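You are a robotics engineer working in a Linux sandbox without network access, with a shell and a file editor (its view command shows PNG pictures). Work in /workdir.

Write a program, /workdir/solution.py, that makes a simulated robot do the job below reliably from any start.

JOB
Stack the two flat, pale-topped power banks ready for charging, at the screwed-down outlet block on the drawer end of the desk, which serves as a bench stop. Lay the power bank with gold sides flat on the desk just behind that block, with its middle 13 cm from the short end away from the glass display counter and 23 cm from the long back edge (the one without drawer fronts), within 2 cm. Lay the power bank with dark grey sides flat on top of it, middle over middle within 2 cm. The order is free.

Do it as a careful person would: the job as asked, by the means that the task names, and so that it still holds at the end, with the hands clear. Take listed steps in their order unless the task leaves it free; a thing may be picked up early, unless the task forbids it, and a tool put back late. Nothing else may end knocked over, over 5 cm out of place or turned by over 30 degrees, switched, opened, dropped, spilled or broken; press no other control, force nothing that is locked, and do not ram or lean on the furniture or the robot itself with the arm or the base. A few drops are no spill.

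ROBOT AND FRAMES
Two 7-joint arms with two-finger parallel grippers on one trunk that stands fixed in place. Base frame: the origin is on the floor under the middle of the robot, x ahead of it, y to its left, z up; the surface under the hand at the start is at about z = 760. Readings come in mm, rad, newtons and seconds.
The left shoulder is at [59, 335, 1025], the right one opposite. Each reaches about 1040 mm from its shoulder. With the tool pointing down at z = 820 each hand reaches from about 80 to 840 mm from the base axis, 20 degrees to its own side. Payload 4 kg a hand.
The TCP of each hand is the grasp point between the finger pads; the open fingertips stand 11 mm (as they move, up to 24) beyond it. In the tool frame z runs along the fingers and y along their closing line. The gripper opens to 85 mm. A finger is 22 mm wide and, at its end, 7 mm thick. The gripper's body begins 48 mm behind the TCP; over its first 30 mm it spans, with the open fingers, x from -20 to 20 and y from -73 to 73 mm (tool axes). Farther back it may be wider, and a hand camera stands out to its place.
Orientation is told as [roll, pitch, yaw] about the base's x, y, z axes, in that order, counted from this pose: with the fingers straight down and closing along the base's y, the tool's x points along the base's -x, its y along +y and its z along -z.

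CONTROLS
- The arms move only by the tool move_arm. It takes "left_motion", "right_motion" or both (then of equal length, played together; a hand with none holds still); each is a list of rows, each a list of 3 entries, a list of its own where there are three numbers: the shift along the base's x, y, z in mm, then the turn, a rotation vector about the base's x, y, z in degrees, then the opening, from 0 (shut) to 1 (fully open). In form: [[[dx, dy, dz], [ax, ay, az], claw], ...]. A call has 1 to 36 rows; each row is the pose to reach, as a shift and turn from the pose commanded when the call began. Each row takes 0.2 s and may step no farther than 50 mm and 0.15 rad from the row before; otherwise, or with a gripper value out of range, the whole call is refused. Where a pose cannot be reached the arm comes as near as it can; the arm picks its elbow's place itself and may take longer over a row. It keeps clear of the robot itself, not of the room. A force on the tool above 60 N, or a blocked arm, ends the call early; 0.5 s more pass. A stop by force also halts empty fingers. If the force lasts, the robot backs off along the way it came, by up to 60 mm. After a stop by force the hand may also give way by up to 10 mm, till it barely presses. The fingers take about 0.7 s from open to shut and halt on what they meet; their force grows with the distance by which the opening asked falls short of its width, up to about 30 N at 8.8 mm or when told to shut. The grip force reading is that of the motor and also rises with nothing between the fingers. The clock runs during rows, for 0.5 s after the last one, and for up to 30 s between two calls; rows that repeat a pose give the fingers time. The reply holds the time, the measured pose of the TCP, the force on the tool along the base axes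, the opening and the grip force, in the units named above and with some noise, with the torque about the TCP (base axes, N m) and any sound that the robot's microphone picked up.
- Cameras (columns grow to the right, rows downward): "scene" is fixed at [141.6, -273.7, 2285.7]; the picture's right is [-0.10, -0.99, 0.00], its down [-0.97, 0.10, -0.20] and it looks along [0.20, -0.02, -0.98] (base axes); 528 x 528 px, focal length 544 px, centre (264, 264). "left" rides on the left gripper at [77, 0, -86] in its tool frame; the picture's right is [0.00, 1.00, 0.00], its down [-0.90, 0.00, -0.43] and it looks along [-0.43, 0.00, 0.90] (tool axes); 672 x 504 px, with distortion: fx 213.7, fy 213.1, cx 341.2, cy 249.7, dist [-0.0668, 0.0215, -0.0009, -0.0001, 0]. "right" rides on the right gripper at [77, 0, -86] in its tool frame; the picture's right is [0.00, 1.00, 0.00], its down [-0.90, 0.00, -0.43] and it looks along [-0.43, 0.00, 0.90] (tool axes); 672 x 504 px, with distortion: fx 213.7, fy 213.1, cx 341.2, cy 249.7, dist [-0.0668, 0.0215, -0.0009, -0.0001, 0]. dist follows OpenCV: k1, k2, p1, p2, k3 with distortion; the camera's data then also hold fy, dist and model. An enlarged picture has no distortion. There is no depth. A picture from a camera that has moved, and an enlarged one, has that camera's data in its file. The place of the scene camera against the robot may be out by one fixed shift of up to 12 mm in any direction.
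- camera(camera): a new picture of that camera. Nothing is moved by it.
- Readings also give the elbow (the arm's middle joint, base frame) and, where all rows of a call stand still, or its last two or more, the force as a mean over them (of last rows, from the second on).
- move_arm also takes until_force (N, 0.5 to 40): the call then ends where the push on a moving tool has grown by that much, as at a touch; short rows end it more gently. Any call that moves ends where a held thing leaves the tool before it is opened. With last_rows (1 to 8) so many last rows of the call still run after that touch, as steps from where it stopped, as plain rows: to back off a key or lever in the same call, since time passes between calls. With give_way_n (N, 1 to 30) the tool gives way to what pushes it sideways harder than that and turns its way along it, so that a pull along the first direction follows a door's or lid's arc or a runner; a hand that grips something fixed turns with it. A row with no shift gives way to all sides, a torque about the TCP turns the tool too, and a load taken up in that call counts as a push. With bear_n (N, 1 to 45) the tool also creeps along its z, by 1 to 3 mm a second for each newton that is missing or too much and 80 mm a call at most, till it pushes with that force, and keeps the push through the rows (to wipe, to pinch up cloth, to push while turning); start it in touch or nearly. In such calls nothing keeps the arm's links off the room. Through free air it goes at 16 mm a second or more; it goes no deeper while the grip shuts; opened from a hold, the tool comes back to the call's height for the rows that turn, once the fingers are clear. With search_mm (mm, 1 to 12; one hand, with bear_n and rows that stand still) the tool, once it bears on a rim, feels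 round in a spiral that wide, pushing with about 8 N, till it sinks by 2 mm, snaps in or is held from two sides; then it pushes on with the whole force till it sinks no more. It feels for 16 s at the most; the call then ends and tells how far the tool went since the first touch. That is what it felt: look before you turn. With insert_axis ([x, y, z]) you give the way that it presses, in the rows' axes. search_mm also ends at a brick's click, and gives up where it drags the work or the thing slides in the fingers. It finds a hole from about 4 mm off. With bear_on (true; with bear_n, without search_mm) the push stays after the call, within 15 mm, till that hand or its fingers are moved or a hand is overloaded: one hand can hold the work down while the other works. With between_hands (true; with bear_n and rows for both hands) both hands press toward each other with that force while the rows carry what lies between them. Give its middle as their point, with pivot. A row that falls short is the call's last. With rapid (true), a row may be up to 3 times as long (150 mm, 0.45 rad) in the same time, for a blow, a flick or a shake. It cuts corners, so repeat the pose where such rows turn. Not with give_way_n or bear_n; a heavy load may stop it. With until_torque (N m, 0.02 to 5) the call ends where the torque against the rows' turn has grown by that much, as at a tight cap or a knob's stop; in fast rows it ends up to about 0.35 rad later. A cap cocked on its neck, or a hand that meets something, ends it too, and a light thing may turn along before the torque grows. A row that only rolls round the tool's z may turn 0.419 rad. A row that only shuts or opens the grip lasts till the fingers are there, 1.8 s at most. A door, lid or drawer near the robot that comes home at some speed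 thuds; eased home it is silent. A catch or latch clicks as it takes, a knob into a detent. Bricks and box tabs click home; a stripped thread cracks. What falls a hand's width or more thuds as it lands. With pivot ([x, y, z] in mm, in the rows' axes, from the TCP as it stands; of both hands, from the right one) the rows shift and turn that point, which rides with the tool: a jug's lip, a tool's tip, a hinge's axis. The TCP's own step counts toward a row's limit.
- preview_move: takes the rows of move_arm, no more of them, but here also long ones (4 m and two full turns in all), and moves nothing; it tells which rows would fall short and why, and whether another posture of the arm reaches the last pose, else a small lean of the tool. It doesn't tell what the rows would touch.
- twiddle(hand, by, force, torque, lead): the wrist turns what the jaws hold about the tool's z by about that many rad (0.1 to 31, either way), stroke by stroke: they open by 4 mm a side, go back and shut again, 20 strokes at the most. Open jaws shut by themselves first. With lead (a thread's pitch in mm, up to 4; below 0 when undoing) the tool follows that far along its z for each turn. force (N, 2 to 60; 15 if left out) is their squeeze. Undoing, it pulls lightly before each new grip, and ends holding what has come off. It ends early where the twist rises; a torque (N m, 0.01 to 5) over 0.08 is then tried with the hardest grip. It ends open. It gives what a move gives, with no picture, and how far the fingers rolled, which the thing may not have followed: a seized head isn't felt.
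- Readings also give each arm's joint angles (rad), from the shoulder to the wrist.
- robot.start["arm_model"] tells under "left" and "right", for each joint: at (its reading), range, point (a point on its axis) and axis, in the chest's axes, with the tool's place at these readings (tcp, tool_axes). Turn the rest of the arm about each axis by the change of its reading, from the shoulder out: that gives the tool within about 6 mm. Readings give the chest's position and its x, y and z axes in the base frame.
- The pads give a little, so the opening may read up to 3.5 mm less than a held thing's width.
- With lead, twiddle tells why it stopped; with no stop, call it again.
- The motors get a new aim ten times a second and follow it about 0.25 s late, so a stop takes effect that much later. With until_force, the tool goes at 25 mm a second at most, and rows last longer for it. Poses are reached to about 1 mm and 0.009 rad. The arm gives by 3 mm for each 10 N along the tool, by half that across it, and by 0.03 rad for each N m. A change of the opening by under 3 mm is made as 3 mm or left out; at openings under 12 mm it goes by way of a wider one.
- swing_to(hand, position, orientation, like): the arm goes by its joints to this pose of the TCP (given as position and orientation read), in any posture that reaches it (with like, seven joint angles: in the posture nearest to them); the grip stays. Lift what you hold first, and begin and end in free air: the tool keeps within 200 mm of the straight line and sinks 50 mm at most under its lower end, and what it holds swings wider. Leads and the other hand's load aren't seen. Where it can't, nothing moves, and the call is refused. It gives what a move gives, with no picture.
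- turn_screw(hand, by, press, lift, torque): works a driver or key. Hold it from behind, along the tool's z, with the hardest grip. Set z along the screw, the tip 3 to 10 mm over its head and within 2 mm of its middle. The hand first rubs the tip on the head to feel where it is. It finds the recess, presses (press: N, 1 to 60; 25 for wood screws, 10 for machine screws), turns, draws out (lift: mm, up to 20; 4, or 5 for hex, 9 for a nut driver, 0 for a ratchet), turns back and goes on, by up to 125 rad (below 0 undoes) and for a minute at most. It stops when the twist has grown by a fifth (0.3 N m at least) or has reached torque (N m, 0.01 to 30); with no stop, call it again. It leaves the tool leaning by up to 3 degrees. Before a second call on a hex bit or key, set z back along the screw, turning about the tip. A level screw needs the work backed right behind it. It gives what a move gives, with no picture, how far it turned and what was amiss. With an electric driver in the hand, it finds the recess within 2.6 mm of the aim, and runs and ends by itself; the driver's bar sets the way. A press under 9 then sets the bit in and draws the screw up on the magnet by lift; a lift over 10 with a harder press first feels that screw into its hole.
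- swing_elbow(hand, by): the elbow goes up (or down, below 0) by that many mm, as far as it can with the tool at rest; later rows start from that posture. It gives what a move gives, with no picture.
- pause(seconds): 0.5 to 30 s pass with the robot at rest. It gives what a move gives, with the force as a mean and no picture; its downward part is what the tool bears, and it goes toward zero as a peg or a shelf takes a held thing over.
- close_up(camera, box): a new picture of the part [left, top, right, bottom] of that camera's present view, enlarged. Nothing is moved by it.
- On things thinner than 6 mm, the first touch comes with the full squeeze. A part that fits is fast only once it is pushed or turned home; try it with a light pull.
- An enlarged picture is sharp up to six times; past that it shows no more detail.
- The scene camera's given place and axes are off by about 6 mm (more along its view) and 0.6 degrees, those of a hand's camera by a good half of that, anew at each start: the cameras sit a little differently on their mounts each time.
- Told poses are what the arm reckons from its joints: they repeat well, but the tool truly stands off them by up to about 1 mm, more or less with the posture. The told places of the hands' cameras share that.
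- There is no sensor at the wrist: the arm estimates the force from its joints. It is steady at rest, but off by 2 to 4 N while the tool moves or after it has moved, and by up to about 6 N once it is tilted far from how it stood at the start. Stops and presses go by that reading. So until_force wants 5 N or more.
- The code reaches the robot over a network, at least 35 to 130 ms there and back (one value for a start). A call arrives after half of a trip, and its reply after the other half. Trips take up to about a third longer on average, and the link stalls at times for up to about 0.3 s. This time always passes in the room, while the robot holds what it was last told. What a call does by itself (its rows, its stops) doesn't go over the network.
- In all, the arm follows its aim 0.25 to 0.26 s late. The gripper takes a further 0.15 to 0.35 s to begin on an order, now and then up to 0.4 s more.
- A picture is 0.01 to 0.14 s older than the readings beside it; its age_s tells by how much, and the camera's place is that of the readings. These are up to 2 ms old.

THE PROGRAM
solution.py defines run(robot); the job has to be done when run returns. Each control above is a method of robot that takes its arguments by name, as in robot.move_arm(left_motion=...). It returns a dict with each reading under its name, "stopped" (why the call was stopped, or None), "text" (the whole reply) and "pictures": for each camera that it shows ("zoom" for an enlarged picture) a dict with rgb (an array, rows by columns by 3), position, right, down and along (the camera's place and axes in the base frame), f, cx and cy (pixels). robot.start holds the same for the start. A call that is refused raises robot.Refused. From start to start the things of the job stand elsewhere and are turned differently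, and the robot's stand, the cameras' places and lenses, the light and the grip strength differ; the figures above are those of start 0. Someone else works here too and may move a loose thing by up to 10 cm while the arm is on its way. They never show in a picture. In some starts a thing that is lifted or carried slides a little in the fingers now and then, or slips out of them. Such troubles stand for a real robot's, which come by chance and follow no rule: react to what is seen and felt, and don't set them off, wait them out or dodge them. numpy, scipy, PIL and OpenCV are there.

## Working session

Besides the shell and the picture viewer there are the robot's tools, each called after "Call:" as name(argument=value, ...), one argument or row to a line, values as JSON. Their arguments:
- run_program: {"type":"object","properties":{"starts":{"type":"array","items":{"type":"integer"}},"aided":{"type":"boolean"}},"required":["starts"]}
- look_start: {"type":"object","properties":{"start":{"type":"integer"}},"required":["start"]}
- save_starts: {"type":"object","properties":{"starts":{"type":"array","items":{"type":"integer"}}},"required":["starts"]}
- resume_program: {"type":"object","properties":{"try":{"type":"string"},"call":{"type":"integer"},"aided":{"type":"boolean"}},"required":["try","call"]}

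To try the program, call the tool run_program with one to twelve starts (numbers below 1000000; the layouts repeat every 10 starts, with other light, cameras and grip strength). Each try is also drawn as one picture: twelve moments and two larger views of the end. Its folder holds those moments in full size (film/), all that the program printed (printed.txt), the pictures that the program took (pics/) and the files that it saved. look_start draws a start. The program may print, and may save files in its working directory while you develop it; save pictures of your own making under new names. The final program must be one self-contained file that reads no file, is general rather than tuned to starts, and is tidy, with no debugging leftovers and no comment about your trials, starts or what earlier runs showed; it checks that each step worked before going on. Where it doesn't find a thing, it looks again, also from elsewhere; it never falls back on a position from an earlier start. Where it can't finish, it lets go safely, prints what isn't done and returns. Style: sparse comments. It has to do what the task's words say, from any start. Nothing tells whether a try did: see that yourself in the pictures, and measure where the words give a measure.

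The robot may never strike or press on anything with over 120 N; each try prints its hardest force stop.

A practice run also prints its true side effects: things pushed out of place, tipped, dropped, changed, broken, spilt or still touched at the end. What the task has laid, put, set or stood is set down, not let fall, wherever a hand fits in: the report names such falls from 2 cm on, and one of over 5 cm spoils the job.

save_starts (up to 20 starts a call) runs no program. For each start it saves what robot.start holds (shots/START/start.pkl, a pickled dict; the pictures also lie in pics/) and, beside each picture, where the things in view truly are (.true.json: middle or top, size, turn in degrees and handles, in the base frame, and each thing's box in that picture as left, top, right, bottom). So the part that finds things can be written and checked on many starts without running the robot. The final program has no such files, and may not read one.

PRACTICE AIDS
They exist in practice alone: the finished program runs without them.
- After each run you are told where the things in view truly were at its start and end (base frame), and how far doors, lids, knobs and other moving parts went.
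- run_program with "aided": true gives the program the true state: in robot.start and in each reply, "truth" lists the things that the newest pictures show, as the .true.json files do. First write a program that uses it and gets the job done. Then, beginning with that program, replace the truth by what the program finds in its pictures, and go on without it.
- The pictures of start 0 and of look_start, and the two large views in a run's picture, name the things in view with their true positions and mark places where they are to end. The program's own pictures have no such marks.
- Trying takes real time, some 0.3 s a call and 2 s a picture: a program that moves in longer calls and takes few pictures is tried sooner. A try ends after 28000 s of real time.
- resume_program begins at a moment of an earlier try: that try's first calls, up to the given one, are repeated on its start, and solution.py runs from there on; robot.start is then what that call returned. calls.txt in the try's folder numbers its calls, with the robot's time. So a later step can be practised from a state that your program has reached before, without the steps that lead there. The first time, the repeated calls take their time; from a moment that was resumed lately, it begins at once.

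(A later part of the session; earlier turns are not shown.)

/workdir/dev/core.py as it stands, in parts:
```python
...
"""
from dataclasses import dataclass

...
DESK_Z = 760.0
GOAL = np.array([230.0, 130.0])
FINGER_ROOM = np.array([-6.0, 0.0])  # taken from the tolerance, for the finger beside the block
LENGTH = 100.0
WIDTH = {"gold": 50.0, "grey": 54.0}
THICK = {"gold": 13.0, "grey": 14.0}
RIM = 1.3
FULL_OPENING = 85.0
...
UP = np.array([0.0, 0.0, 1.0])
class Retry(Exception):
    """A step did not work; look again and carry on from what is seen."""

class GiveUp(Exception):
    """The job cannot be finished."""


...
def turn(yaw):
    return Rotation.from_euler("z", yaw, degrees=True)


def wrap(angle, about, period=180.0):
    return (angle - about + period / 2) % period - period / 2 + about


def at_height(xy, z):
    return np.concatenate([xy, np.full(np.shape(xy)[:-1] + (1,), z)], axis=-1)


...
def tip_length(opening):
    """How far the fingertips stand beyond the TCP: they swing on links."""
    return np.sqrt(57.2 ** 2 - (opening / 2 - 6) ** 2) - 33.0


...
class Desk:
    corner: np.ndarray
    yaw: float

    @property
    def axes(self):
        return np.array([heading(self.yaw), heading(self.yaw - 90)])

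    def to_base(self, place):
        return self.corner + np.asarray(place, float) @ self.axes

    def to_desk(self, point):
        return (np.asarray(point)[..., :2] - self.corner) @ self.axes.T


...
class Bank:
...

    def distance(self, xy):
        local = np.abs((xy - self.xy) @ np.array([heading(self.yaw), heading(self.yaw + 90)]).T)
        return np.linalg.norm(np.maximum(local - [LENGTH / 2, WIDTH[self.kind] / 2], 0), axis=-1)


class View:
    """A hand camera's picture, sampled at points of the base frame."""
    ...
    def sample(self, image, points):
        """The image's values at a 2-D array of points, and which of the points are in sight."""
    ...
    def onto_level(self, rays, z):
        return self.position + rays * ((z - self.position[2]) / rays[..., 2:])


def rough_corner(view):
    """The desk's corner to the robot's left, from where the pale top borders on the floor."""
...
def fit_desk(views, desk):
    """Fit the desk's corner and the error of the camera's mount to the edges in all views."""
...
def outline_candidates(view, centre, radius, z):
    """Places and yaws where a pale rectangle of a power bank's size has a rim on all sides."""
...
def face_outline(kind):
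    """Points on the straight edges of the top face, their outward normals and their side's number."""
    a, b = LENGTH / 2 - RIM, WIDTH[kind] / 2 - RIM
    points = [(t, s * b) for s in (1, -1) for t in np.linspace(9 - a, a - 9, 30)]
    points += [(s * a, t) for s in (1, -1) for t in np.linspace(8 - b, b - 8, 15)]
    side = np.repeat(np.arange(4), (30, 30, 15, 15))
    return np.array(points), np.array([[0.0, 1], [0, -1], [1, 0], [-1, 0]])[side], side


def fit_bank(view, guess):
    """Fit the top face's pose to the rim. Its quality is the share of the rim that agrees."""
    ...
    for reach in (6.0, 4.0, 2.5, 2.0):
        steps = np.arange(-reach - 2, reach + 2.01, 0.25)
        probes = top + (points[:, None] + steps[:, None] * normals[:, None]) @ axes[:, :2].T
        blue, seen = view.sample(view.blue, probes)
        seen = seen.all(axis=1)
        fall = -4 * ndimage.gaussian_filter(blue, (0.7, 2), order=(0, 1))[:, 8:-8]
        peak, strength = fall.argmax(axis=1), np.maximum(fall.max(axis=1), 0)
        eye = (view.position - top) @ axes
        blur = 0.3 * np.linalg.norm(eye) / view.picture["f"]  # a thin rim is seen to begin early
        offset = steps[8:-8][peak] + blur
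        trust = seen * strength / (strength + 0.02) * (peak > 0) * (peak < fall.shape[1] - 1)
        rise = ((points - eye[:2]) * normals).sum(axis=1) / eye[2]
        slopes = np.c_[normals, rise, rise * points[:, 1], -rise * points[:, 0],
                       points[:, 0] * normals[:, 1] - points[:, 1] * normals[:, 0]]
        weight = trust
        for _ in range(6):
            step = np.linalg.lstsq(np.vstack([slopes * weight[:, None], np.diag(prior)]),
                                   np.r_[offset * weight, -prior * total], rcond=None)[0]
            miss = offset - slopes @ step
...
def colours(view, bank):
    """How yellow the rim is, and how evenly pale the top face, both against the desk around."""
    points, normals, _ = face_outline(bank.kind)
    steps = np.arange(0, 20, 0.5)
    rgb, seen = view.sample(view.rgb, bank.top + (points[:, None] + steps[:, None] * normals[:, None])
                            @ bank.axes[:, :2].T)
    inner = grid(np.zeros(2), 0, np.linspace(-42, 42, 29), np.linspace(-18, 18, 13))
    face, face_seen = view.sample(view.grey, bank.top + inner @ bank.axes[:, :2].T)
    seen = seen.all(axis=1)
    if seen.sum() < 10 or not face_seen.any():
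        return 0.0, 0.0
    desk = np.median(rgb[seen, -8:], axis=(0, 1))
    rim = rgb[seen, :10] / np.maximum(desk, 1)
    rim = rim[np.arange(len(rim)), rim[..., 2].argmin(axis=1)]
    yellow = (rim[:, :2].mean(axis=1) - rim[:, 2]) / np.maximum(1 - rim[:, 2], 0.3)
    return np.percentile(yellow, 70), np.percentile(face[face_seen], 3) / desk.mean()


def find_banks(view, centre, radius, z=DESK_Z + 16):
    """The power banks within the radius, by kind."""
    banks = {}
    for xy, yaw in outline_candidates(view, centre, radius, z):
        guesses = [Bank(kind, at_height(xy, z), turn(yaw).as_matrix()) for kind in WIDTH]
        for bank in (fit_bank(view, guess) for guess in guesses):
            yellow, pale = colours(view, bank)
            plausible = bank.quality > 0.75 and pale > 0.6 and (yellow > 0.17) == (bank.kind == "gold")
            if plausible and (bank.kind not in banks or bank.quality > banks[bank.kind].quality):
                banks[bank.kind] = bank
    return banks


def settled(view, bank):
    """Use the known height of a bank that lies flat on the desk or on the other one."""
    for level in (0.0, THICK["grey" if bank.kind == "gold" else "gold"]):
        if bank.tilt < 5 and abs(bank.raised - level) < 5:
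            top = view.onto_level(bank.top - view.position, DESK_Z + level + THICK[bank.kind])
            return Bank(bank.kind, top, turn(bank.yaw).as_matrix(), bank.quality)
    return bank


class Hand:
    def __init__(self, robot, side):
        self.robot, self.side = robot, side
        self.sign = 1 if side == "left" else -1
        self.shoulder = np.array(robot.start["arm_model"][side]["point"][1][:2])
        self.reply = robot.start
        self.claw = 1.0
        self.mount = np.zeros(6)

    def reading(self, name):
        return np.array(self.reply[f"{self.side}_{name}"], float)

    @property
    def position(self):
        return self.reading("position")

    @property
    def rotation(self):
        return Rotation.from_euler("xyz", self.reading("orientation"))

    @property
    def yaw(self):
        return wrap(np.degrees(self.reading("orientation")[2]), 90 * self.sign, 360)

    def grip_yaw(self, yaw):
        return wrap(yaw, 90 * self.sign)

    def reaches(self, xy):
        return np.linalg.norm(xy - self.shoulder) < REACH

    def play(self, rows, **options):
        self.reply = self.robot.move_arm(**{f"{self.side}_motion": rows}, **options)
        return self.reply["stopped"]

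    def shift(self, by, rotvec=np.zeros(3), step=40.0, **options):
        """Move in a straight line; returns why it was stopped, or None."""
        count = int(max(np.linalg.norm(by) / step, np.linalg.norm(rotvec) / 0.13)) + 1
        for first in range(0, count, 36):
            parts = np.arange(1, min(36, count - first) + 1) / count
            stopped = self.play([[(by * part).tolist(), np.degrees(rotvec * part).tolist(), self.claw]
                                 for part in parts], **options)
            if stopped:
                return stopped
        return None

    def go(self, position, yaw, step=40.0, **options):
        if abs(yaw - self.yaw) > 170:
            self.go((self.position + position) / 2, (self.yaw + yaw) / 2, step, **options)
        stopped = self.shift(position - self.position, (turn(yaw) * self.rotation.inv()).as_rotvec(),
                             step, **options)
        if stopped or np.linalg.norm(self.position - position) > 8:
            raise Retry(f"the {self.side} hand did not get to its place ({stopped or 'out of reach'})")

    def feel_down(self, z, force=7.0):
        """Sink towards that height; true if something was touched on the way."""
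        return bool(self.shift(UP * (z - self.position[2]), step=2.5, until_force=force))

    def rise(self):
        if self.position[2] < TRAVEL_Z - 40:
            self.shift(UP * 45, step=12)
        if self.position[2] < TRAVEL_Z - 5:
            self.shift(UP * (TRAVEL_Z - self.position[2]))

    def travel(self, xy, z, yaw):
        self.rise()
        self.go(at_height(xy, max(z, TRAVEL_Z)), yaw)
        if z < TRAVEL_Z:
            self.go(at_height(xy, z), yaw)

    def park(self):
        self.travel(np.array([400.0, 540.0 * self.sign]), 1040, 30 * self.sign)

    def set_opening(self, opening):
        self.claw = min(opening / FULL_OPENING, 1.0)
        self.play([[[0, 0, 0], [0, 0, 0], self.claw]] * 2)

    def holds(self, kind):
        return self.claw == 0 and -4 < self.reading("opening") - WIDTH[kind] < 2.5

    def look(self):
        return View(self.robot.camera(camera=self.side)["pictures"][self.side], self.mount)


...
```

```bash
cd /workdir; python3 - <<'E'
s=open('dev/core.py').read()
s=s.replace('RIM = 1.3','RIM = {"gold": 1.3, "grey": 1.3}\nBLUR = 0.3').replace('a, b = LENGTH / 2 - RIM, WIDTH[kind] / 2 - RIM','a, b = LENGTH / 2 - RIM[kind], WIDTH[kind] / 2 - RIM[kind]').replace('blur = 0.3 *','blur = BLUR *')
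open('dev/core.py','w').write(s)
E
cat > /tmp/f5.py <<'E'
import sys,time; sys.path.insert(0,'/workdir/dev')
import core
from core import *; from data import views as allviews; from truthdesk import goal
import collections
S=[]
for s in range(10):
    V=list(allviews(f'runs/003_start{s}'))
    vs=[View(v['pic'],np.zeros(6)) for v in V[:4]]
    d,m=fit_desk(vs,rough_corner(vs[0]))
    for w in V[3:]:
        z=w['hand']['left_position'][2]
        if w['held']: continue
        vw=View(w['pic'],m)
        for k,t in w['truth'].items():
            c=np.array(t['centre'])
            if t['tilt']>1 or (z<950 and np.linalg.norm(c[:2]-w['hand']['left_position'][:2])>20): continue
            S.append((vw,k,t,c,z))
for rg,ry,bl in ((1.6,2.0,.3),(1.7,2.1,.2),(1.8,2.2,.1),(1.6,2.0,.2),(1.9,2.3,0)):
    core.RIM.update(gold=rg,grey=ry); core.BLUR=bl
    R=collections.defaultdict(list)
    for vw,k,t,c,z in S:
        b=fit_bank(vw,Bank(k,at_height(c[:2],t['foot_top_z'][1]),turn(t['yaw']).as_matrix()))
        if b.quality>.9: R[k,0 if z<860 else 1 if z<950 else 2].append((b.top[2]-t['foot_top_z'][1],b.tilt))
    print(rg,ry,bl,' | '.join('%s%d n%d %.1f±%.1f t%.1f'%(k[0][:2],k[1],len(R[k]),np.mean(R[k],0)[0],np.std(R[k],0)[0],np.mean(R[k],0)[1]) for k in sorted(R)))
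E
python3 /tmp/f5.py
```

```text
1.6 2.0 0.3 go0 n16 0.2±1.2 t1.3 | go1 n29 0.9±1.1 t1.7 | go2 n35 3.2±6.4 t2.4 | gr0 n14 0.6±1.3 t0.6 | gr1 n21 1.8±0.8 t0.8 | gr2 n41 5.6±1.8 t1.1
1.7 2.1 0.2 go0 n16 0.4±1.2 t1.2 | go1 n29 0.8±1.2 t1.7 | go2 n35 2.6±6.4 t2.4 | gr0 n14 0.7±1.3 t0.7 | gr1 n21 1.8±0.9 t0.9 | gr2 n41 4.9±1.8 t1.1
1.8 2.2 0.1 go0 n16 0.5±1.2 t1.2 | go1 n29 0.7±1.1 t1.7 | go2 n34 0.9±1.8 t2.3 | gr0 n14 1.1±1.3 t0.6 | gr1 n21 1.7±0.9 t0.9 | gr2 n41 4.2±1.7 t1.0
1.6 2.0 0.2 go0 n16 -0.2±1.2 t1.4 | go1 n29 -0.1±1.2 t1.9 | go2 n34 0.6±1.8 t2.3 | gr0 n14 0.3±1.4 t0.7 | gr1 n21 1.0±0.9 t0.8 | gr2 n41 3.9±1.7 t1.0
1.9 2.3 0 go0 n16 0.6±1.3 t1.2 | go1 n29 0.7±1.2 t1.7 | go2 n34 0.3±1.7 t2.3 | gr0 n14 1.1±1.3 t0.6 | gr1 n21 1.7±0.9 t0.9 | gr2 n41 3.5±1.7 t1.0
```

```bash
cd /workdir; cp dev/core.py dev/core_v1.py; python3 - <<'E'
s=open('dev/core.py').read()
head=s[:s.index('class Hand:')]
head=head.replace('''RIM = {"gold": 1.3, "grey": 1.3}
BLUR = 0.3
FULL_OPENING = 85.0
TRAVEL_Z = DESK_Z + 145.0
CARRY_LIFT = 27.0
REACH = 700.0
ROUNDS = 16
''','''RIM = {"gold": 1.8, "grey": 2.0}
FULL_OPENING = 85.0
TRAVEL_Z = DESK_Z + 145.0
CLOSE_Z = DESK_Z + 70.0
CARRY_LIFT = 34.0
TURNING_LINE = 185.0  # up to here a bank can be turned without meeting the block
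VIEWPOINTS = (((190, 300), 250, 0), ((170, 470), 230, 0), ((170, 150), 200, 0),
              ((160, 230), 230, 90), ((260, 400), 300, 0))  # place, height, yaw
REACH = 700.0
ROUNDS = 40
''')
head=head.replace('''        blur = BLUR * np.linalg.norm(eye) / view.picture["f"]  # a thin rim is seen to begin early
        offset = steps[8:-8][peak] + blur
''','''        offset = steps[8:-8][peak]
''')
head=head.replace('''    """How yellow the rim is, and how evenly pale the top face, both against the desk around."""''','''    """How golden (yellow and bright) the rim is, and how evenly pale the top, against the desk."""''')
head=head.replace('''    return np.percentile(yellow, 70), np.percentile(face[face_seen], 3) / desk.mean()''','''    golden = np.percentile(yellow, 90) + np.percentile(rim[:, 0], 15)
    return golden, np.percentile(face[face_seen], 3) / desk.mean()''')
a=head.index('def find_banks')
head=head[:a]+'''def settled(view, bank):
    """Use the known height of a bank that lies flat on the desk or on the other one."""
    if bank.tilt > 5.5 and bank.raised > 3:
        return bank
    level = 0.0 if bank.raised < 7 else THICK["grey" if bank.kind == "gold" else "gold"]
    top = view.onto_level(bank.top - view.position, DESK_Z + level + THICK[bank.kind])
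    return Bank(bank.kind, top, turn(bank.yaw).as_matrix(), bank.quality)


def find_banks(view, centre, radius, z=DESK_Z + 18):
    """The power banks within the radius, by kind."""
    banks = {}
    for xy, yaw in outline_candidates(view, centre, radius, z):
        for kind in WIDTH:
            bank = fit_bank(view, Bank(kind, at_height(xy, z), turn(yaw).as_matrix()))
            golden, pale = colours(view, bank)
            looks_right = pale > 0.6 and (golden > 0.65) == (kind == "gold")
            lies_right = -12 < bank.raised < 28 and bank.tilt < 30
            if looks_right and lies_right and bank.quality > (banks[kind].quality if kind in banks else 0.75):
                banks[kind] = bank
    return {kind: settled(view, bank) for kind, bank in banks.items()}


def gold_underneath(view, desk):
    """The middle of the covered gold bank, from the side that it shows to the back edge."""
    inward, along = GOAL[0] + np.arange(-80, 10, 0.5), GOAL[1] + np.arange(-80.0, 81)
    places = np.stack(np.meshgrid(inward, along, indexing="ij"), axis=-1)
    rgb, seen = view.sample(view.rgb, at_height(desk.to_base(places), DESK_Z + 2))
    rgb = cv2.GaussianBlur(rgb, (0, 0), 1.5) / np.median(rgb[:40], axis=(0, 1))
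    yellow = seen & (rgb[..., :2].mean(axis=2) - rgb[..., 2] > 0.1)
    side = yellow.sum(axis=0) >= 4
    if side.sum() < 0.7 * LENGTH:
        return None
    foot = np.median(inward[yellow[:, side].argmax(axis=0)])
    return desk.to_base((foot + WIDTH["gold"] / 2, np.percentile(along[side], (3, 97)).mean()))


def free_places(view, desk):
    """Places behind the turning line where the desk is bare for a bank and the fingers."""
    places = np.stack(np.meshgrid(np.arange(10.0, 260, 2), np.arange(10.0, 700, 2), indexing="ij"), axis=-1)
    blue, seen = view.sample(view.blue, at_height(desk.to_base(places), DESK_Z))
    clutter = ~seen | (ndimage.gaussian_gradient_magnitude(blue, 1.0) > 0.035)
    bare = ~ndimage.maximum_filter(clutter, (55, 70), mode="constant", cval=1)
    return desk.to_base(places[bare & (places[..., 0] < TURNING_LINE)])


'''
head=head.replace('''    def distance(self, xy):''','''    @property
    def on_desk(self):
        return self.raised < 1

    def distance(self, xy):''')
tail='''class Hand:
    def __init__(self, robot, side):
        self.robot, self.side = robot, side
        self.sign = 1 if side == "left" else -1
        self.shoulder = np.array(robot.start["arm_model"][side]["point"][1][:2])
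        self.reply = robot.start
        self.claw = 1.0
        self.mount = np.zeros(6)

    def reading(self, name):
        return np.array(self.reply[f"{self.side}_{name}"], float)

    @property
    def position(self):
        return self.reading("position")

    @property
    def yaw(self):
        return wrap(np.degrees(self.reading("orientation")[2]), 90 * self.sign, 360)

    def grip_yaw(self, yaw):
        return wrap(yaw, 90 * self.sign)

    def reaches(self, xy, spare=0.0):
        return np.linalg.norm(xy - self.shoulder, axis=-1) < REACH - spare

    def holds(self, kind):
        return self.claw == 0 and -4 < self.reading("opening") - WIDTH[kind] < 3

    def look(self):
        return View(self.robot.camera(camera=self.side)["pictures"][self.side], self.mount)

    def play(self, rows, **options):
        self.reply = self.robot.move_arm(**{f"{self.side}_motion": rows}, **options)
        return self.reply["stopped"]

    def set_opening(self, opening):
        self.claw = min(opening / FULL_OPENING, 1.0)
        self.play([[[0, 0, 0], [0, 0, 0], self.claw]] * 2)

    def shift(self, by, rotvec=np.zeros(3), step=40.0, **options):
        """Move in a straight line; returns why it was stopped, or None."""
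        count = int(max(np.linalg.norm(by) / step, np.linalg.norm(rotvec) / 0.13)) + 1
        for first in range(0, count, 36):
            parts = np.arange(1, min(36, count - first) + 1) / count
            stopped = self.play([[(by * part).tolist(), np.degrees(rotvec * part).tolist(), self.claw]
                                 for part in parts], **options)
            if stopped:
                return stopped
        return None

    def go(self, position, yaw, step=40.0, normal=UP, **options):
        """Go to that place, with the fingers pointing against the normal."""
        if abs(yaw - self.yaw) > 170:
            self.go((self.position + position) / 2, (self.yaw + yaw) / 2, step, **options)
        wanted = Rotation.from_rotvec(np.cross(UP, normal)) * turn(yaw)
        rotvec = (wanted * Rotation.from_euler("xyz", self.reading("orientation")).inv()).as_rotvec()
        stopped = self.shift(position - self.position, rotvec, step, **options)
        if stopped and "until_force" in options:
            raise Blocked(f"the {self.side} hand met something on its way down")
        if stopped or np.linalg.norm(self.position - position) > 8:
            raise Retry(stopped or f"the {self.side} hand fell short of its place")

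    def feel_to(self, position, force=7.0):
        """Creep towards that place; true if something stopped the hand on the way."""
        return bool(self.shift(position - self.position, step=2.5, until_force=force))

    def rise(self):
        for _ in range(6):
            missing = TRAVEL_Z - self.position[2]
            if missing < 5:
                return
            if missing > 90:
                self.shift(UP * 45, step=12)
            else:
                self.shift(UP * missing)
        raise GiveUp(f"the {self.side} hand does not come up")

    def travel(self, xy, z, yaw):
        self.rise()
        self.go(at_height(xy, max(z, TRAVEL_Z)), yaw)
        if z < TRAVEL_Z:
            self.go(at_height(xy, z), yaw)

    def set_down(self, level):
        """Lower what the hand holds until it rests, expected at that level, and let go of it."""
        width = float(self.reading("opening"))
        on_desk = at_height(self.position[:2], DESK_Z + tip_length(width))
        for force in (7.0, 12.0):
            self.feel_to(on_desk - 4 * UP, force)
            if self.position[2] < on_desk[2] + level + 6:
                break
        self.set_opening(width + 6)
        self.rise()

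    def let_go(self):
        if self.claw == 0:
            self.set_opening(0)
            if self.reading("opening") > 5:
                self.set_down(0.0)
        self.rise()
        if self.claw < 1:
            self.set_opening(FULL_OPENING)


class Job:
    def __init__(self, robot):
        self.robot = robot
        self.left, self.right = Hand(robot, "left"), Hand(robot, "right")
        self.desk = None
        self.gold_place = None  # known from when gold is seen in place until grey is set down
        self.times_blocked = 0

    def look_from(self, desk, place, height, yaw):
        self.left.travel(desk.to_base(place), DESK_Z + height, desk.yaw + yaw)
        return self.left.look()

    def park_right(self):
        self.right.travel(np.array([400.0, -540.0]), DESK_Z + 280, -30)

    def measure_desk(self):
        for x, y, z in ((450, 100, 1080), (400, 220, 1120), (360, 20, 1100), (500, 320, 1080)):
            self.left.travel(np.array([x, y], float), z, 0)
            views = [self.left.look()]
            desk = rough_corner(views[0])
            if desk is None:
                continue
            # Seen with the hand turned several ways, the camera's own error shows and is taken out.
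            for viewpoint in (((130, 60), 180, 90), ((50, 130), 180, 170), VIEWPOINTS[0]):
                views.append(self.look_from(desk, *viewpoint))
            fit = fit_desk(views, desk)
            if fit:
                self.desk, self.left.mount = fit
                return
        raise GiveUp("the desk's corner was not found")

    def survey(self):
        """Look until both banks are found, or one that lies on the other."""
        banks, free = {}, np.empty((0, 2))
        for viewpoint in VIEWPOINTS * 2:
            view = self.look_from(self.desk, *viewpoint)
            banks.update(find_banks(view, self.desk.to_base((160, viewpoint[0][1] + 30)), 330))
            free = np.vstack([free, free_places(view, self.desk)])
            if len(banks) == 2 or not all(bank.on_desk for bank in banks.values()):
                for bank in banks.values():
                    free = free[bank.distance(free) > 75]
                return banks, free[np.linalg.norm(free - self.desk.to_base(GOAL), axis=1) > 140]
        raise GiveUp("no power bank was found with " + " or ".join(set(WIDTH) - set(banks)) + " sides")

    def close_in(self, hand, bank):
        """Come down over the bank with the fingers ready, following it if it has moved."""
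        yaw, close = hand.grip_yaw(bank.yaw), False
        for _ in range(12):
            if close:
                hand.go(at_height(bank.xy, CLOSE_Z + bank.raised), yaw, step=5, until_force=12)
            else:
                hand.travel(bank.xy, TRAVEL_Z, yaw)
            seen = find_banks(hand.look(), bank.xy, 60 if close else 130, bank.top[2]).get(bank.kind)
            if seen is None:
                raise Retry(f"the {bank.kind} bank is not where it was")
            moved = np.linalg.norm(seen.xy - bank.xy) + abs(wrap(seen.yaw - yaw, 0)) / 2
            bank, yaw = seen, wrap(seen.yaw, yaw)
            if close and moved < 3.5:
                return bank, yaw
            if not close and moved < 10:
                if not hand.reaches(bank.xy):
                    raise Retry(f"the {bank.kind} bank is too far for the {hand.side} hand")
                tight = self.times_blocked or self.desk.to_desk(bank.xy)[0] > TURNING_LINE + 15
                hand.set_opening(WIDTH[bank.kind] + (10 if tight else 22))
            close = moved < 10
        raise Retry(f"the {bank.kind} bank does not lie still")

    def pick(self, hand, bank):
        bank, yaw = self.close_in(hand, bank)
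        normal, tips = bank.axes[:, 2], tip_length(hand.reading("opening"))
        level = bank.top + normal * (tips - THICK[bank.kind])  # fingertips level with its underside
        hand.go(level + 30 * normal, yaw, step=5, normal=normal, until_force=12)
        hand.feel_to(level + normal * (-5 if bank.on_desk else 1))
        if (hand.position - level) @ normal > 4.5:
            raise Blocked(f"a finger met something beside the {bank.kind} bank")
        hand.shift(normal * (tip_length(WIDTH[bank.kind]) - tips + 1.5))
        hand.set_opening(0)
        if not hand.holds(bank.kind):
            raise Retry(f"the {bank.kind} bank was missed")
        self.times_blocked = 0

    def carry(self, hand, kind, route):
        """Carry the bank low over the desk along the route, lined up with the block."""
        yaw = hand.grip_yaw(self.desk.yaw + 90)
        inward, along = self.desk.to_desk(hand.position)
        legs = [(hand.position[:2], hand.yaw)]
        lined_up = abs(yaw - hand.yaw) < 8 and along < 2 * GOAL[1]
        if inward > TURNING_LINE + 10 and not lined_up:
            legs.append((self.desk.to_base((TURNING_LINE, along)), hand.yaw))
        for xy, leg_yaw in legs + [(xy, yaw) for xy in route]:
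            hand.go(at_height(xy, DESK_Z + CARRY_LIFT + tip_length(WIDTH[kind])), leg_yaw, step=15)
            if not hand.holds(kind):
                raise Retry(f"the {kind} bank slipped out")

    def drag(self, hand, bank, towards):
        """Slide a bank that leaves no room for the fingers, with the shut fingertips on its top."""
        hand.travel(bank.xy, TRAVEL_Z, self.desk.yaw)
        hand.set_opening(0)
        if not hand.feel_to(bank.top + UP * (tip_length(0) - 6)):
            raise Retry(f"the {bank.kind} bank was not felt")
        way = (towards - bank.xy) / np.linalg.norm(towards - bank.xy)
        hand.shift(at_height(45 * way, 0), step=5, bear_n=12)
        hand.let_go()

    def move(self, bank, free, route=None, level=0.0):
        """Move the bank along the route, or else to the nearest free place; true if it got there."""
        hand = self.left if self.left.reaches(bank.xy) else self.right
        if hand is self.right:
            self.left.travel(self.desk.to_base((120, 100)), DESK_Z + 240, self.desk.yaw)
        if route and hand is self.left and self.times_blocked < 2:
            aside = None
        else:
            free = free[self.left.reaches(free, 50) & hand.reaches(free, 20)]
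            if len(free) == 0:
                raise GiveUp(f"there is no free place for the {bank.kind} bank")
            aside = free[np.linalg.norm(free - bank.xy, axis=1).argmin()]
            route, level = [aside], 0.0
        if self.times_blocked >= 2:
            self.times_blocked = 0
            self.drag(hand, bank, aside)
        else:
            self.pick(hand, bank)
            self.carry(hand, bank.kind, route)
            hand.set_down(level)
        return aside is None

    def in_place(self, gold):
        off = self.desk.to_desk(gold.xy) - GOAL
        lined_up = abs(wrap(gold.yaw - self.desk.yaw - 90, 0)) < 8
        return gold.on_desk and lined_up and np.linalg.norm(off) < 13 and off[0] < 3

    def stacked(self, grey):
        goal = self.desk.to_base(GOAL)
        if grey.on_desk or grey.tilt > 1 or np.linalg.norm(grey.xy - goal) > 25:
            return False
        gold = gold_underneath(self.look_from(self.desk, (75, GOAL[1]), 95, 0), self.desk)
        return gold is not None and np.linalg.norm(gold - goal) < 15 and np.linalg.norm(grey.xy - gold) < 13

    def stack_grey(self, grey, free):
        inward, along = self.desk.to_desk(self.gold_place)
        place = np.array([min(inward, GOAL[0] - 4), along])
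        route = [place + (-8, 115), place] if grey.on_desk else [place]
        if self.move(grey, free, list(self.desk.to_base(route)), THICK["gold"]):
            self.gold_place = None

    def step(self):
        """Look, and do the next thing that is needed; true once the stack is seen to be right."""
        banks, free = self.survey()
        gold, grey = banks.get("gold"), banks.get("grey")
        spot = GOAL + FINGER_ROOM
        if grey and self.stacked(grey):
            return True
        if gold:
            self.gold_place = gold.xy if self.in_place(gold) else None
        if grey and self.gold_place is not None:
            self.stack_grey(grey, free)
        elif grey and not grey.on_desk:
            self.move(grey, free)
        elif not gold.on_desk:
            self.move(gold, free)
        elif grey.distance(self.desk.to_base(spot)) < 75:
            self.move(grey, free)
        else:
            self.move(gold, free, list(self.desk.to_base([(TURNING_LINE, spot[1]), spot])))
        return False

    def clear_hands(self):
        for hand in (self.left, self.right):
            hand.let_go()
        if self.right.position[1] > -500:
            self.park_right()

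    def do(self):
        for _ in range(ROUNDS):
            try:
                self.clear_hands()
                if self.desk is None:
                    self.measure_desk()
                if self.step():
                    self.left.rise()
                    return
            except Retry as reason:
                self.times_blocked += isinstance(reason, Blocked)
                print(f"Looking again: {reason}.")
        raise GiveUp("too many steps went wrong")


def run(robot):
    job = Job(robot)
    try:
        job.do()
        print("The power banks are stacked.")
    except (GiveUp, robot.Refused) as reason:
        for hand in (job.left, job.right):
            with suppress(GiveUp, robot.Refused):
                hand.let_go()
        gold = "is in place" if job.gold_place is not None else "is not confirmed in place"
        print(f"Not done: {reason}. The gold bank {gold}; the grey bank is not stacked on it as asked.")
'''
head=head.replace('from dataclasses import dataclass','from contextlib import suppress\nfrom dataclasses import dataclass')
head=head.replace('''class GiveUp(Exception):''','''class Blocked(Retry):
    """The fingers found no room beside a bank."""


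class GiveUp(Exception):''')
open('dev/core.py','w').write(head+tail)
E
cat > /tmp/f6.py <<'E'
import sys,time; sys.path.insert(0,'/workdir/dev')
from core import *; from data import views as allviews; from truthdesk import goal
ims=[]
for s in range(10):
    V=list(allviews(f'runs/003_start{s}'))
    vs=[View(v['pic'],np.zeros(6)) for v in V[:4]]
    d,m=fit_desk(vs,rough_corner(vs[0]))
    places = np.stack(np.meshgrid(np.arange(10.0, 260, 2), np.arange(10.0, 700, 2), indexing="ij"), axis=-1)
    for w in ([V[3]]+[w for w in V[4:] if w['hand']['left_position'][2]>1000][-1:]):
        vw=View(w['pic'],m)
        rgb,_=vw.sample(vw.rgb,at_height(d.to_base(places),DESK_Z)); blue,_=vw.sample(vw.blue,at_height(d.to_base(places),DESK_Z))
        f=((d.to_desk(free_places(vw,d))-10)/2).round().astype(int)
        rgb[f[:,0],f[:,1],0]*=.6
        rgb[ndimage.gaussian_gradient_magnitude(blue, 1.0) > 0.035]=(255,0,0)
        ims.append(rgb[::-1])
im=np.vstack([np.hstack(ims[i:i+4]) for i in range(0,20,4)])
cv2.imwrite('/tmp/m1.png',im[:,:,::-1].astype(np.uint8))
E
python3 /tmp/f6.py
```

```text
(no output)
```

View /tmp/m1.png

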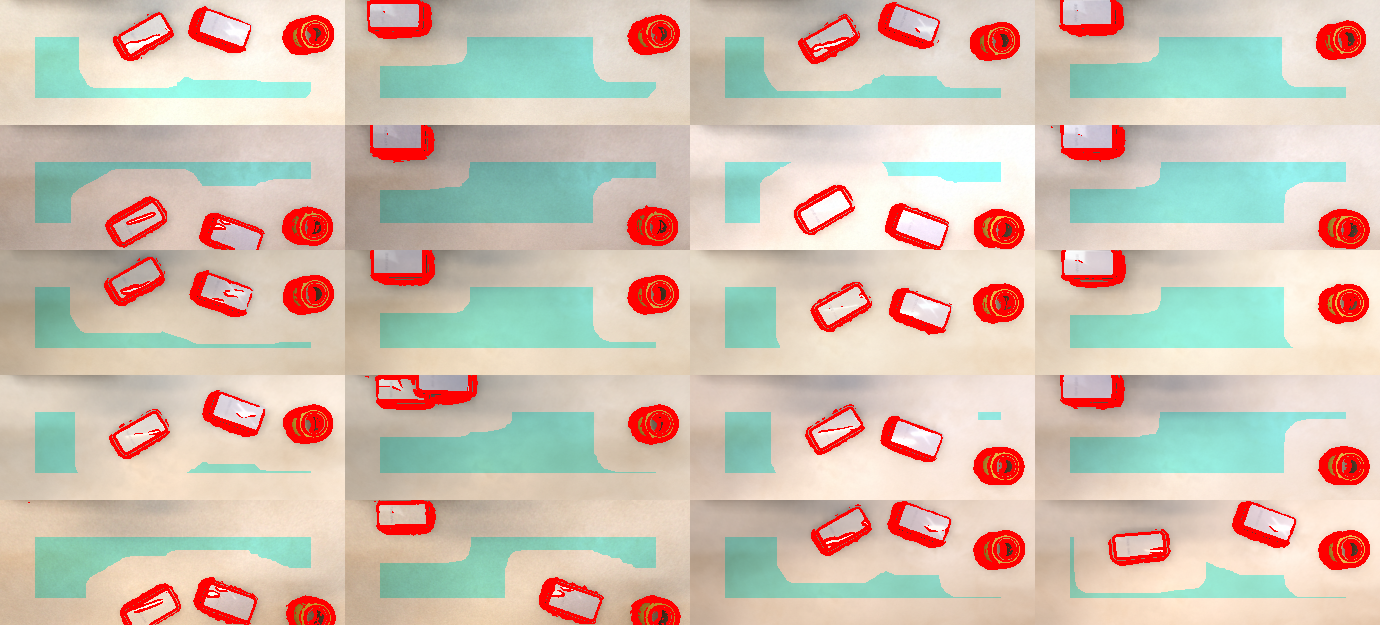

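```bash
cd /workdir; cat > dev/wrap.py <<'E'


# ---- development wrapper ----
import pickle as _pickle, builtins as _b
_run = run
_TXT = []
def _say(*a): _TXT.append(" ".join(str(x) for x in a))
def print(*a):
    _say(*a); _b.print(*[str(x)[:70] for x in a])
class _Spy:
    def __init__(s, robot):
        s._r = robot; s.start = robot.start; s.Refused = robot.Refused; s.log = []; s.n = 0
    def __getattr__(s, name):
        f = getattr(s._r, name)
        def call(**kw):
            r = f(**kw); s.n += 1
            tr = r.get("truth") or []
            d = _JOB[0].desk
            D = (lambda p: d.to_desk(np.array(p)).round().tolist() + [p[2]]) if d else (lambda p: p)
            banks = {("gold" if t["size"][1] == 50 else "grey"): (D(t["centre"]), round(t["yaw"] - (d.yaw if d else 0)), t.get("tilt")) for t in tr if t["name"] == "power bank" }
            s.log.append(dict(n=s.n, name=name, reply={k: v for k, v in r.items() if k != "pictures"}, pics={c: {k: v for k, v in p.items()} for c, p in r["pictures"].items()} if name == "camera" else {}, mount=_JOB[0].left.mount.copy(), desk=d and (d.corner, d.yaw)))
            side = "right" if "right_motion" in kw or kw.get("camera") == "right" else "left"
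            if side + "_position" in r:
                _say(f"  #{s.n} t={r.get('clock')} {side[0]} {D(r[side+'_position'])} yaw {np.degrees(r[side+'_orientation'][2]) - (d.yaw if d else 0):.0f} F{r[side+'_wrist_force']} o={r[side+'_opening']} g={r[side+'_grasp_force']} {(r['stopped'] or '')[:75]}", *[l for l in r['text'].split('\n') if 'sound' in l or 'heard' in l])
            else:
                _say(f"  #{s.n} {name} {banks}")
            return r
        return call
_JOB = []
_init = Job.__init__
def _i(self, robot):
    _init(self, robot); _JOB.append(self)
Job.__init__ = _i
_fb = find_banks
def find_banks(view, *a, **k):
    b = _fb(view, *a, **k); d = _JOB[0].desk
    _say("     found", {k: (d.to_desk(v.xy).round(1).tolist(), round(float((v.yaw - d.yaw) % 180), 1), "raised %.1f tilt %.1f q %.2f" % (v.raised, v.tilt, v.quality)) for k, v in b.items()})
    return b
_gu = gold_underneath
def gold_underneath(view, desk):
    g = _gu(view, desk); _say("     band", g if g is None else desk.to_desk(g).round(1)); return g
_fd = fit_desk
def fit_desk(*a):
    r = _fd(*a)
    if r: _say("     desk", r[0], "goal", r[0].to_base(GOAL).round(1), "mount", r[1][:3].round(1), np.degrees(r[1][3:]).round(2))
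    else: _say("     desk fit failed")
    return r
def _trace(cls, name):
    f = getattr(cls, name)
    def g(self, *a, **k):
        _say(">", name, *[getattr(x, "kind", getattr(x, "side", x if isinstance(x, str) else "")) for x in a]); return f(self, *a, **k)
    setattr(cls, name, g)
for _n in ("survey", "pick", "carry", "drag"): _trace(Job, _n)
_trace(Hand, "set_down")
def run(robot):
    spy = _Spy(robot)
    try:
        _run(spy)
    finally:
        _pickle.dump(spy.log, open("log.pkl", "wb")); open("trace.txt", "w").write("\n".join(_TXT) + "\n")
E
cat dev/core.py dev/wrap.py > solution.py; python3 -m pyflakes dev/core.py 2>/dev/null; python3 -c "import solution"; df -h /workdir | tail -1; du -sh runs
```

```text
/dev/vda        252G  1.9G   80G   3% /
430M	runs
```

Call:
run_program(
  starts=[0,6,8,9],
  aided=true,
)

```text
start 0: the program ran to its end; ended at 128 s after 77 calls; force stops 0; side effects: none; picture: runs/005_start0/film.png
truly, at the start (base frame, mm): power bank middle [532.0, 4.0, 766.0], turned 119.0 degrees; desk's far strip top [472.0, -366.0, 760.0], turned 89.0 degrees; power bank middle [540.0, -148.0, 767.0], turned 69.0 degrees; heating plate dial middle [710.0, -226.0, 814.0], turned to 0.0 degrees (shut 0.0, open 210.0); insulating tape middle [524.0, -317.0, 769.0], turned 89.0 degrees; heating plate middle [693.0, -315.0, 817.0], turned 87.0 degrees; heating plate power button middle [751.0, -229.0, 806.0], slid to -0.0 (shut 0.0, open 2.0); charging tester plug middle [665.0, 216.0, 800.0], turned 89.0 degrees; heating plate plug middle [663.0, 124.0, 800.0], turned 89.0 degrees; wireless charging tester middle [785.0, -97.0, 766.0], turned 90.0 degrees; heating plate cord middle [701.0, 2.0, 770.0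]; tube of frame glue middle [811.0, -444.0, 770.0], turned 77.0 degrees; plastic opening pick middle [893.0, -282.0, 764.0], turned -13.0 degrees; charging tester cord middle [777.0, 118.0, 771.0]; lid middle [860.0, 1.0, 868.0], turned 79.0 degrees; alcohol bottle middle [860.0, 1.0, 816.0], turned 79.0 degrees
truly, at the end (base frame, mm): power bank middle [573.0, 172.0, 766.0], turned 89.0 degrees; desk's far strip top [472.0, -366.0, 760.0], turned 89.0 degrees; power bank middle [572.0, 170.0, 780.0], turned 89.0 degrees; charging tester plug middle [665.0, 216.0, 800.0], turned 89.0 degrees; heating plate plug middle [663.0, 124.0, 800.0], turned 89.0 degrees; heating plate cord middle [701.0, 2.0, 770.0]; insulating tape middle [524.0, -317.0, 769.0], turned 89.0 degrees; charging tester cord middle [777.0, 118.0, 771.0]; parts box lid middle [732.0, -610.0, 785.0], turned to -0.0 degrees (shut 0.0, open 115.0); pack of thermal pads middle [740.0, -591.0, 771.0]; yellowed parts box middle [732.0, -610.0, 771.0], turned 84.0 degrees
truly, parts that move: heating plate dial turns from 0 (shut) to 210 (open) degrees: 0 at the start, 0 to 0 on the way, 0 at the end; heating plate power button slides from 0 (shut) to 2 (open) mm: -0 at the start, -0 to -0 on the way, -0 at the end; parts box lid turns from 0 (shut) to 115 (open) degrees: -0 at the start, -0 to -0 on the way, -0 at the end
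Looking again: stopped in row 9 (left hand): the held thing left the t
The power banks are stacked.

start 6: the program ran to its end; ended at 98 s after 54 calls; force stops 0; side effects: none; picture: runs/005_start6/film.png
truly, at the start (base frame, mm): power bank middle [402.0, -37.0, 766.0], turned 115.0 degrees; desk's far strip top [358.0, -413.0, 760.0], turned 85.0 degrees; power bank middle [423.0, -228.0, 767.0], turned 65.0 degrees; heating plate dial middle [606.0, -291.0, 814.0], turned to 0.0 degrees (shut 0.0, open 210.0); heating plate power button middle [647.0, -297.0, 806.0], slid to -0.0 (shut 0.0, open 2.0); heating plate middle [582.0, -379.0, 817.0], turned 83.0 degrees; insulating tape middle [387.0, -366.0, 769.0], turned 85.0 degrees; wireless charging tester middle [691.0, -168.0, 766.0], turned 86.0 degrees; charging tester plug middle [594.0, 153.0, 800.0], turned 85.0 degrees; plastic opening pick middle [784.0, -361.0, 764.0], turned -17.0 degrees; heating plate plug middle [585.0, 61.0, 800.0], turned 85.0 degrees; tube of frame glue middle [691.0, -516.0, 770.0], turned 73.0 degrees; heating plate cord middle [613.0, -64.0, 770.0]; lid middle [772.0, -76.0, 868.0], turned 75.0 degrees; plastic opening pick middle [831.0, -367.0, 764.0], turned 23.0 degrees; blue silicone mat middle [842.0, -394.0, 761.0], turned 83.0 degrees
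truly, at the end (base frame, mm): power bank middle [499.0, 116.0, 766.0], turned 85.0 degrees; desk's far strip top [358.0, -413.0, 760.0], turned 85.0 degrees; power bank middle [499.0, 115.0, 780.0], turned 85.0 degrees; charging tester plug middle [594.0, 153.0, 800.0], turned 85.0 degrees; heating plate plug middle [585.0, 61.0, 800.0], turned 85.0 degrees; insulating tape middle [387.0, -366.0, 769.0], turned 85.0 degrees; parts box lid middle [600.0, -676.0, 785.0], turned to -0.0 degrees (shut 0.0, open 115.0); heating plate cord middle [613.0, -64.0, 770.0]; heating plate middle [582.0, -379.0, 817.0], turned 83.0 degrees; pack of thermal pads middle [609.0, -657.0, 771.0]; yellowed parts box middle [600.0, -676.0, 771.0], turned 80.0 degrees; charging tester cord middle [698.0, 47.0, 771.0]; screw sorter middle [597.0, -742.0, 771.0], turned 80.0 degrees; heating plate dial middle [606.0, -291.0, 814.0], turned to 0.0 degrees (shut 0.0, open 210.0); tube of frame glue middle [691.0, -516.0, 770.0], turned 73.0 degrees; heating plate power button middle [647.0, -297.0, 806.0], slid to -0.0 (shut 0.0, open 2.0)
truly, parts that move: heating plate dial turns from 0 (shut) to 210 (open) degrees: 0 at the start, 0 to 0 on the way, 0 at the end; heating plate power button slides from 0 (shut) to 2 (open) mm: -0 at the start, -0 to -0 on the way, -0 at the end; parts box lid turns from 0 (shut) to 115 (open) degrees: -0 at the start, -0 to -0 on the way, -0 at the end
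The power banks are stacked.

start 8: the program ran to its end; ended at 95 s after 53 calls; force stops 0; side effects: none; picture: runs/005_start8/film.png
truly, at the start (base frame, mm): power bank middle [340.0, -75.0, 766.0], turned 118.0 degrees; desk's far strip top [419.0, -438.0, 760.0], turned 88.0 degrees; power bank middle [349.0, -223.0, 767.0], turned 68.0 degrees; heating plate middle [640.0, -392.0, 817.0], turned 86.0 degrees; heating plate dial middle [660.0, -303.0, 814.0], turned to 0.0 degrees (shut 0.0, open 210.0); heating plate power button middle [701.0, -306.0, 806.0], slid to -0.0 (shut 0.0, open 2.0); heating plate plug middle [620.0, 48.0, 800.0], turned 88.0 degrees; charging tester plug middle [624.0, 140.0, 800.0], turned 88.0 degrees; tube of frame glue middle [756.0, -523.0, 770.0], turned 76.0 degrees; insulating tape middle [315.0, -383.0, 769.0], turned 88.0 degrees; pack of thermal pads middle [682.0, -668.0, 771.0]; parts box lid middle [674.0, -687.0, 785.0], turned to -0.0 degrees (shut 0.0, open 115.0); plastic opening pick middle [841.0, -363.0, 764.0], turned -14.0 degrees; wireless charging tester middle [738.0, -176.0, 766.0], turned 89.0 degrees; heating plate cord middle [655.0, -75.0, 770.0]; yellowed parts box middle [673.0, -687.0, 771.0], turned 83.0 degrees
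truly, at the end (base frame, mm): power bank middle [531.0, 97.0, 766.0], turned 88.0 degrees; desk's far strip top [419.0, -438.0, 760.0], turned 88.0 degrees; power bank middle [531.0, 97.0, 780.0], turned 88.0 degrees; heating plate plug middle [620.0, 48.0, 800.0], turned 88.0 degrees; charging tester plug middle [624.0, 140.0, 800.0], turned 88.0 degrees; insulating tape middle [315.0, -383.0, 769.0], turned 88.0 degrees; heating plate cord middle [655.0, -75.0, 770.0]; heating plate middle [640.0, -392.0, 817.0], turned 86.0 degrees; charging tester cord middle [734.0, 40.0, 771.0]; parts box lid middle [674.0, -687.0, 785.0], turned to -0.0 degrees (shut 0.0, open 115.0); pack of thermal pads middle [682.0, -668.0, 771.0]; yellowed parts box middle [673.0, -687.0, 771.0], turned 83.0 degrees; heating plate dial middle [660.0, -303.0, 814.0], turned to 0.0 degrees (shut 0.0, open 210.0); screw sorter middle [674.0, -753.0, 771.0], turned 83.0 degrees; tube of frame glue middle [756.0, -523.0, 770.0], turned 76.0 degrees; heating plate power button middle [701.0, -306.0, 806.0], slid to -0.0 (shut 0.0, open 2.0)
truly, parts that move: heating plate dial turns from 0 (shut) to 210 (open) degrees: 0 at the start, 0 to 0 on the way, 0 at the end; heating plate power button slides from 0 (shut) to 2 (open) mm: -0 at the start, -0 to -0 on the way, -0 at the end; parts box lid turns from 0 (shut) to 115 (open) degrees: -0 at the start, -0 to -0 on the way, -0 at the end
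The power banks are stacked.

start 9: the program ran to its end; ended at 131 s after 79 calls; force stops 0; side effects: none; picture: runs/005_start9/film.png
truly, at the start (base frame, mm): power bank middle [460.0, 12.0, 766.0], turned 123.0 degrees; desk's far strip top [417.0, -347.0, 760.0], turned 93.0 degrees; power bank middle [480.0, -141.0, 767.0], turned 73.0 degrees; charging tester plug middle [563.0, 248.0, 800.0], turned 93.0 degrees; heating plate dial middle [644.0, -189.0, 814.0], turned to 0.0 degrees (shut 0.0, open 210.0); heating plate middle [633.0, -279.0, 817.0], turned 91.0 degrees; heating plate power button middle [685.0, -188.0, 806.0], slid to -0.0 (shut 0.0, open 2.0); heating plate plug middle [569.0, 157.0, 800.0], turned 93.0 degrees; insulating tape middle [436.0, -296.0, 769.0], turned 93.0 degrees; charging tester cord middle [683.0, 160.0, 771.0]; steel dish middle [757.0, 279.0, 770.0], turned 93.0 degrees; wireless charging tester middle [708.0, -54.0, 766.0], turned 94.0 degrees; tube of frame glue middle [762.0, -398.0, 770.0], turned 81.0 degrees; plastic opening pick middle [830.0, -230.0, 764.0], turned -8.0 degrees; heating plate cord middle [616.0, 38.0, 770.0]; alcohol dispenser middle [791.0, 130.0, 806.0], turned 93.0 degrees
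truly, at the end (base frame, mm): power bank middle [476.0, 197.0, 766.0], turned 93.0 degrees; desk's far strip top [417.0, -347.0, 760.0], turned 93.0 degrees; power bank middle [476.0, 198.0, 780.0], turned 93.0 degrees; heating plate plug middle [569.0, 157.0, 800.0], turned 93.0 degrees; charging tester plug middle [563.0, 248.0, 800.0], turned 93.0 degrees; heating plate cord middle [616.0, 38.0, 770.0]; insulating tape middle [436.0, -296.0, 769.0], turned 93.0 degrees; charging tester cord middle [683.0, 160.0, 771.0]; parts box lid middle [697.0, -569.0, 785.0], turned to -0.0 degrees (shut 0.0, open 115.0); pack of thermal pads middle [702.0, -550.0, 771.0]; yellowed parts box middle [696.0, -569.0, 771.0], turned 89.0 degrees; screw sorter middle [703.0, -635.0, 771.0], turned 89.0 degrees; heating plate middle [633.0, -279.0, 817.0], turned 91.0 degrees; lid middle [705.0, -730.0, 786.0], turned -87.0 degrees; flux pot middle [705.0, -730.0, 773.0], turned -87.0 degrees
truly, parts that move: heating plate dial turns from 0 (shut) to 210 (open) degrees: 0 at the start, 0 to 0 on the way, 0 at the end; heating plate power button slides from 0 (shut) to 2 (open) mm: -0 at the start, -0 to -0 on the way, -0 at the end; parts box lid turns from 0 (shut) to 115 (open) degrees: -0 at the start, -0 to -0 on the way, -0 at the end
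Looking again: stopped in row 3 (left hand): the held thing left the t
The power banks are stacked.
```

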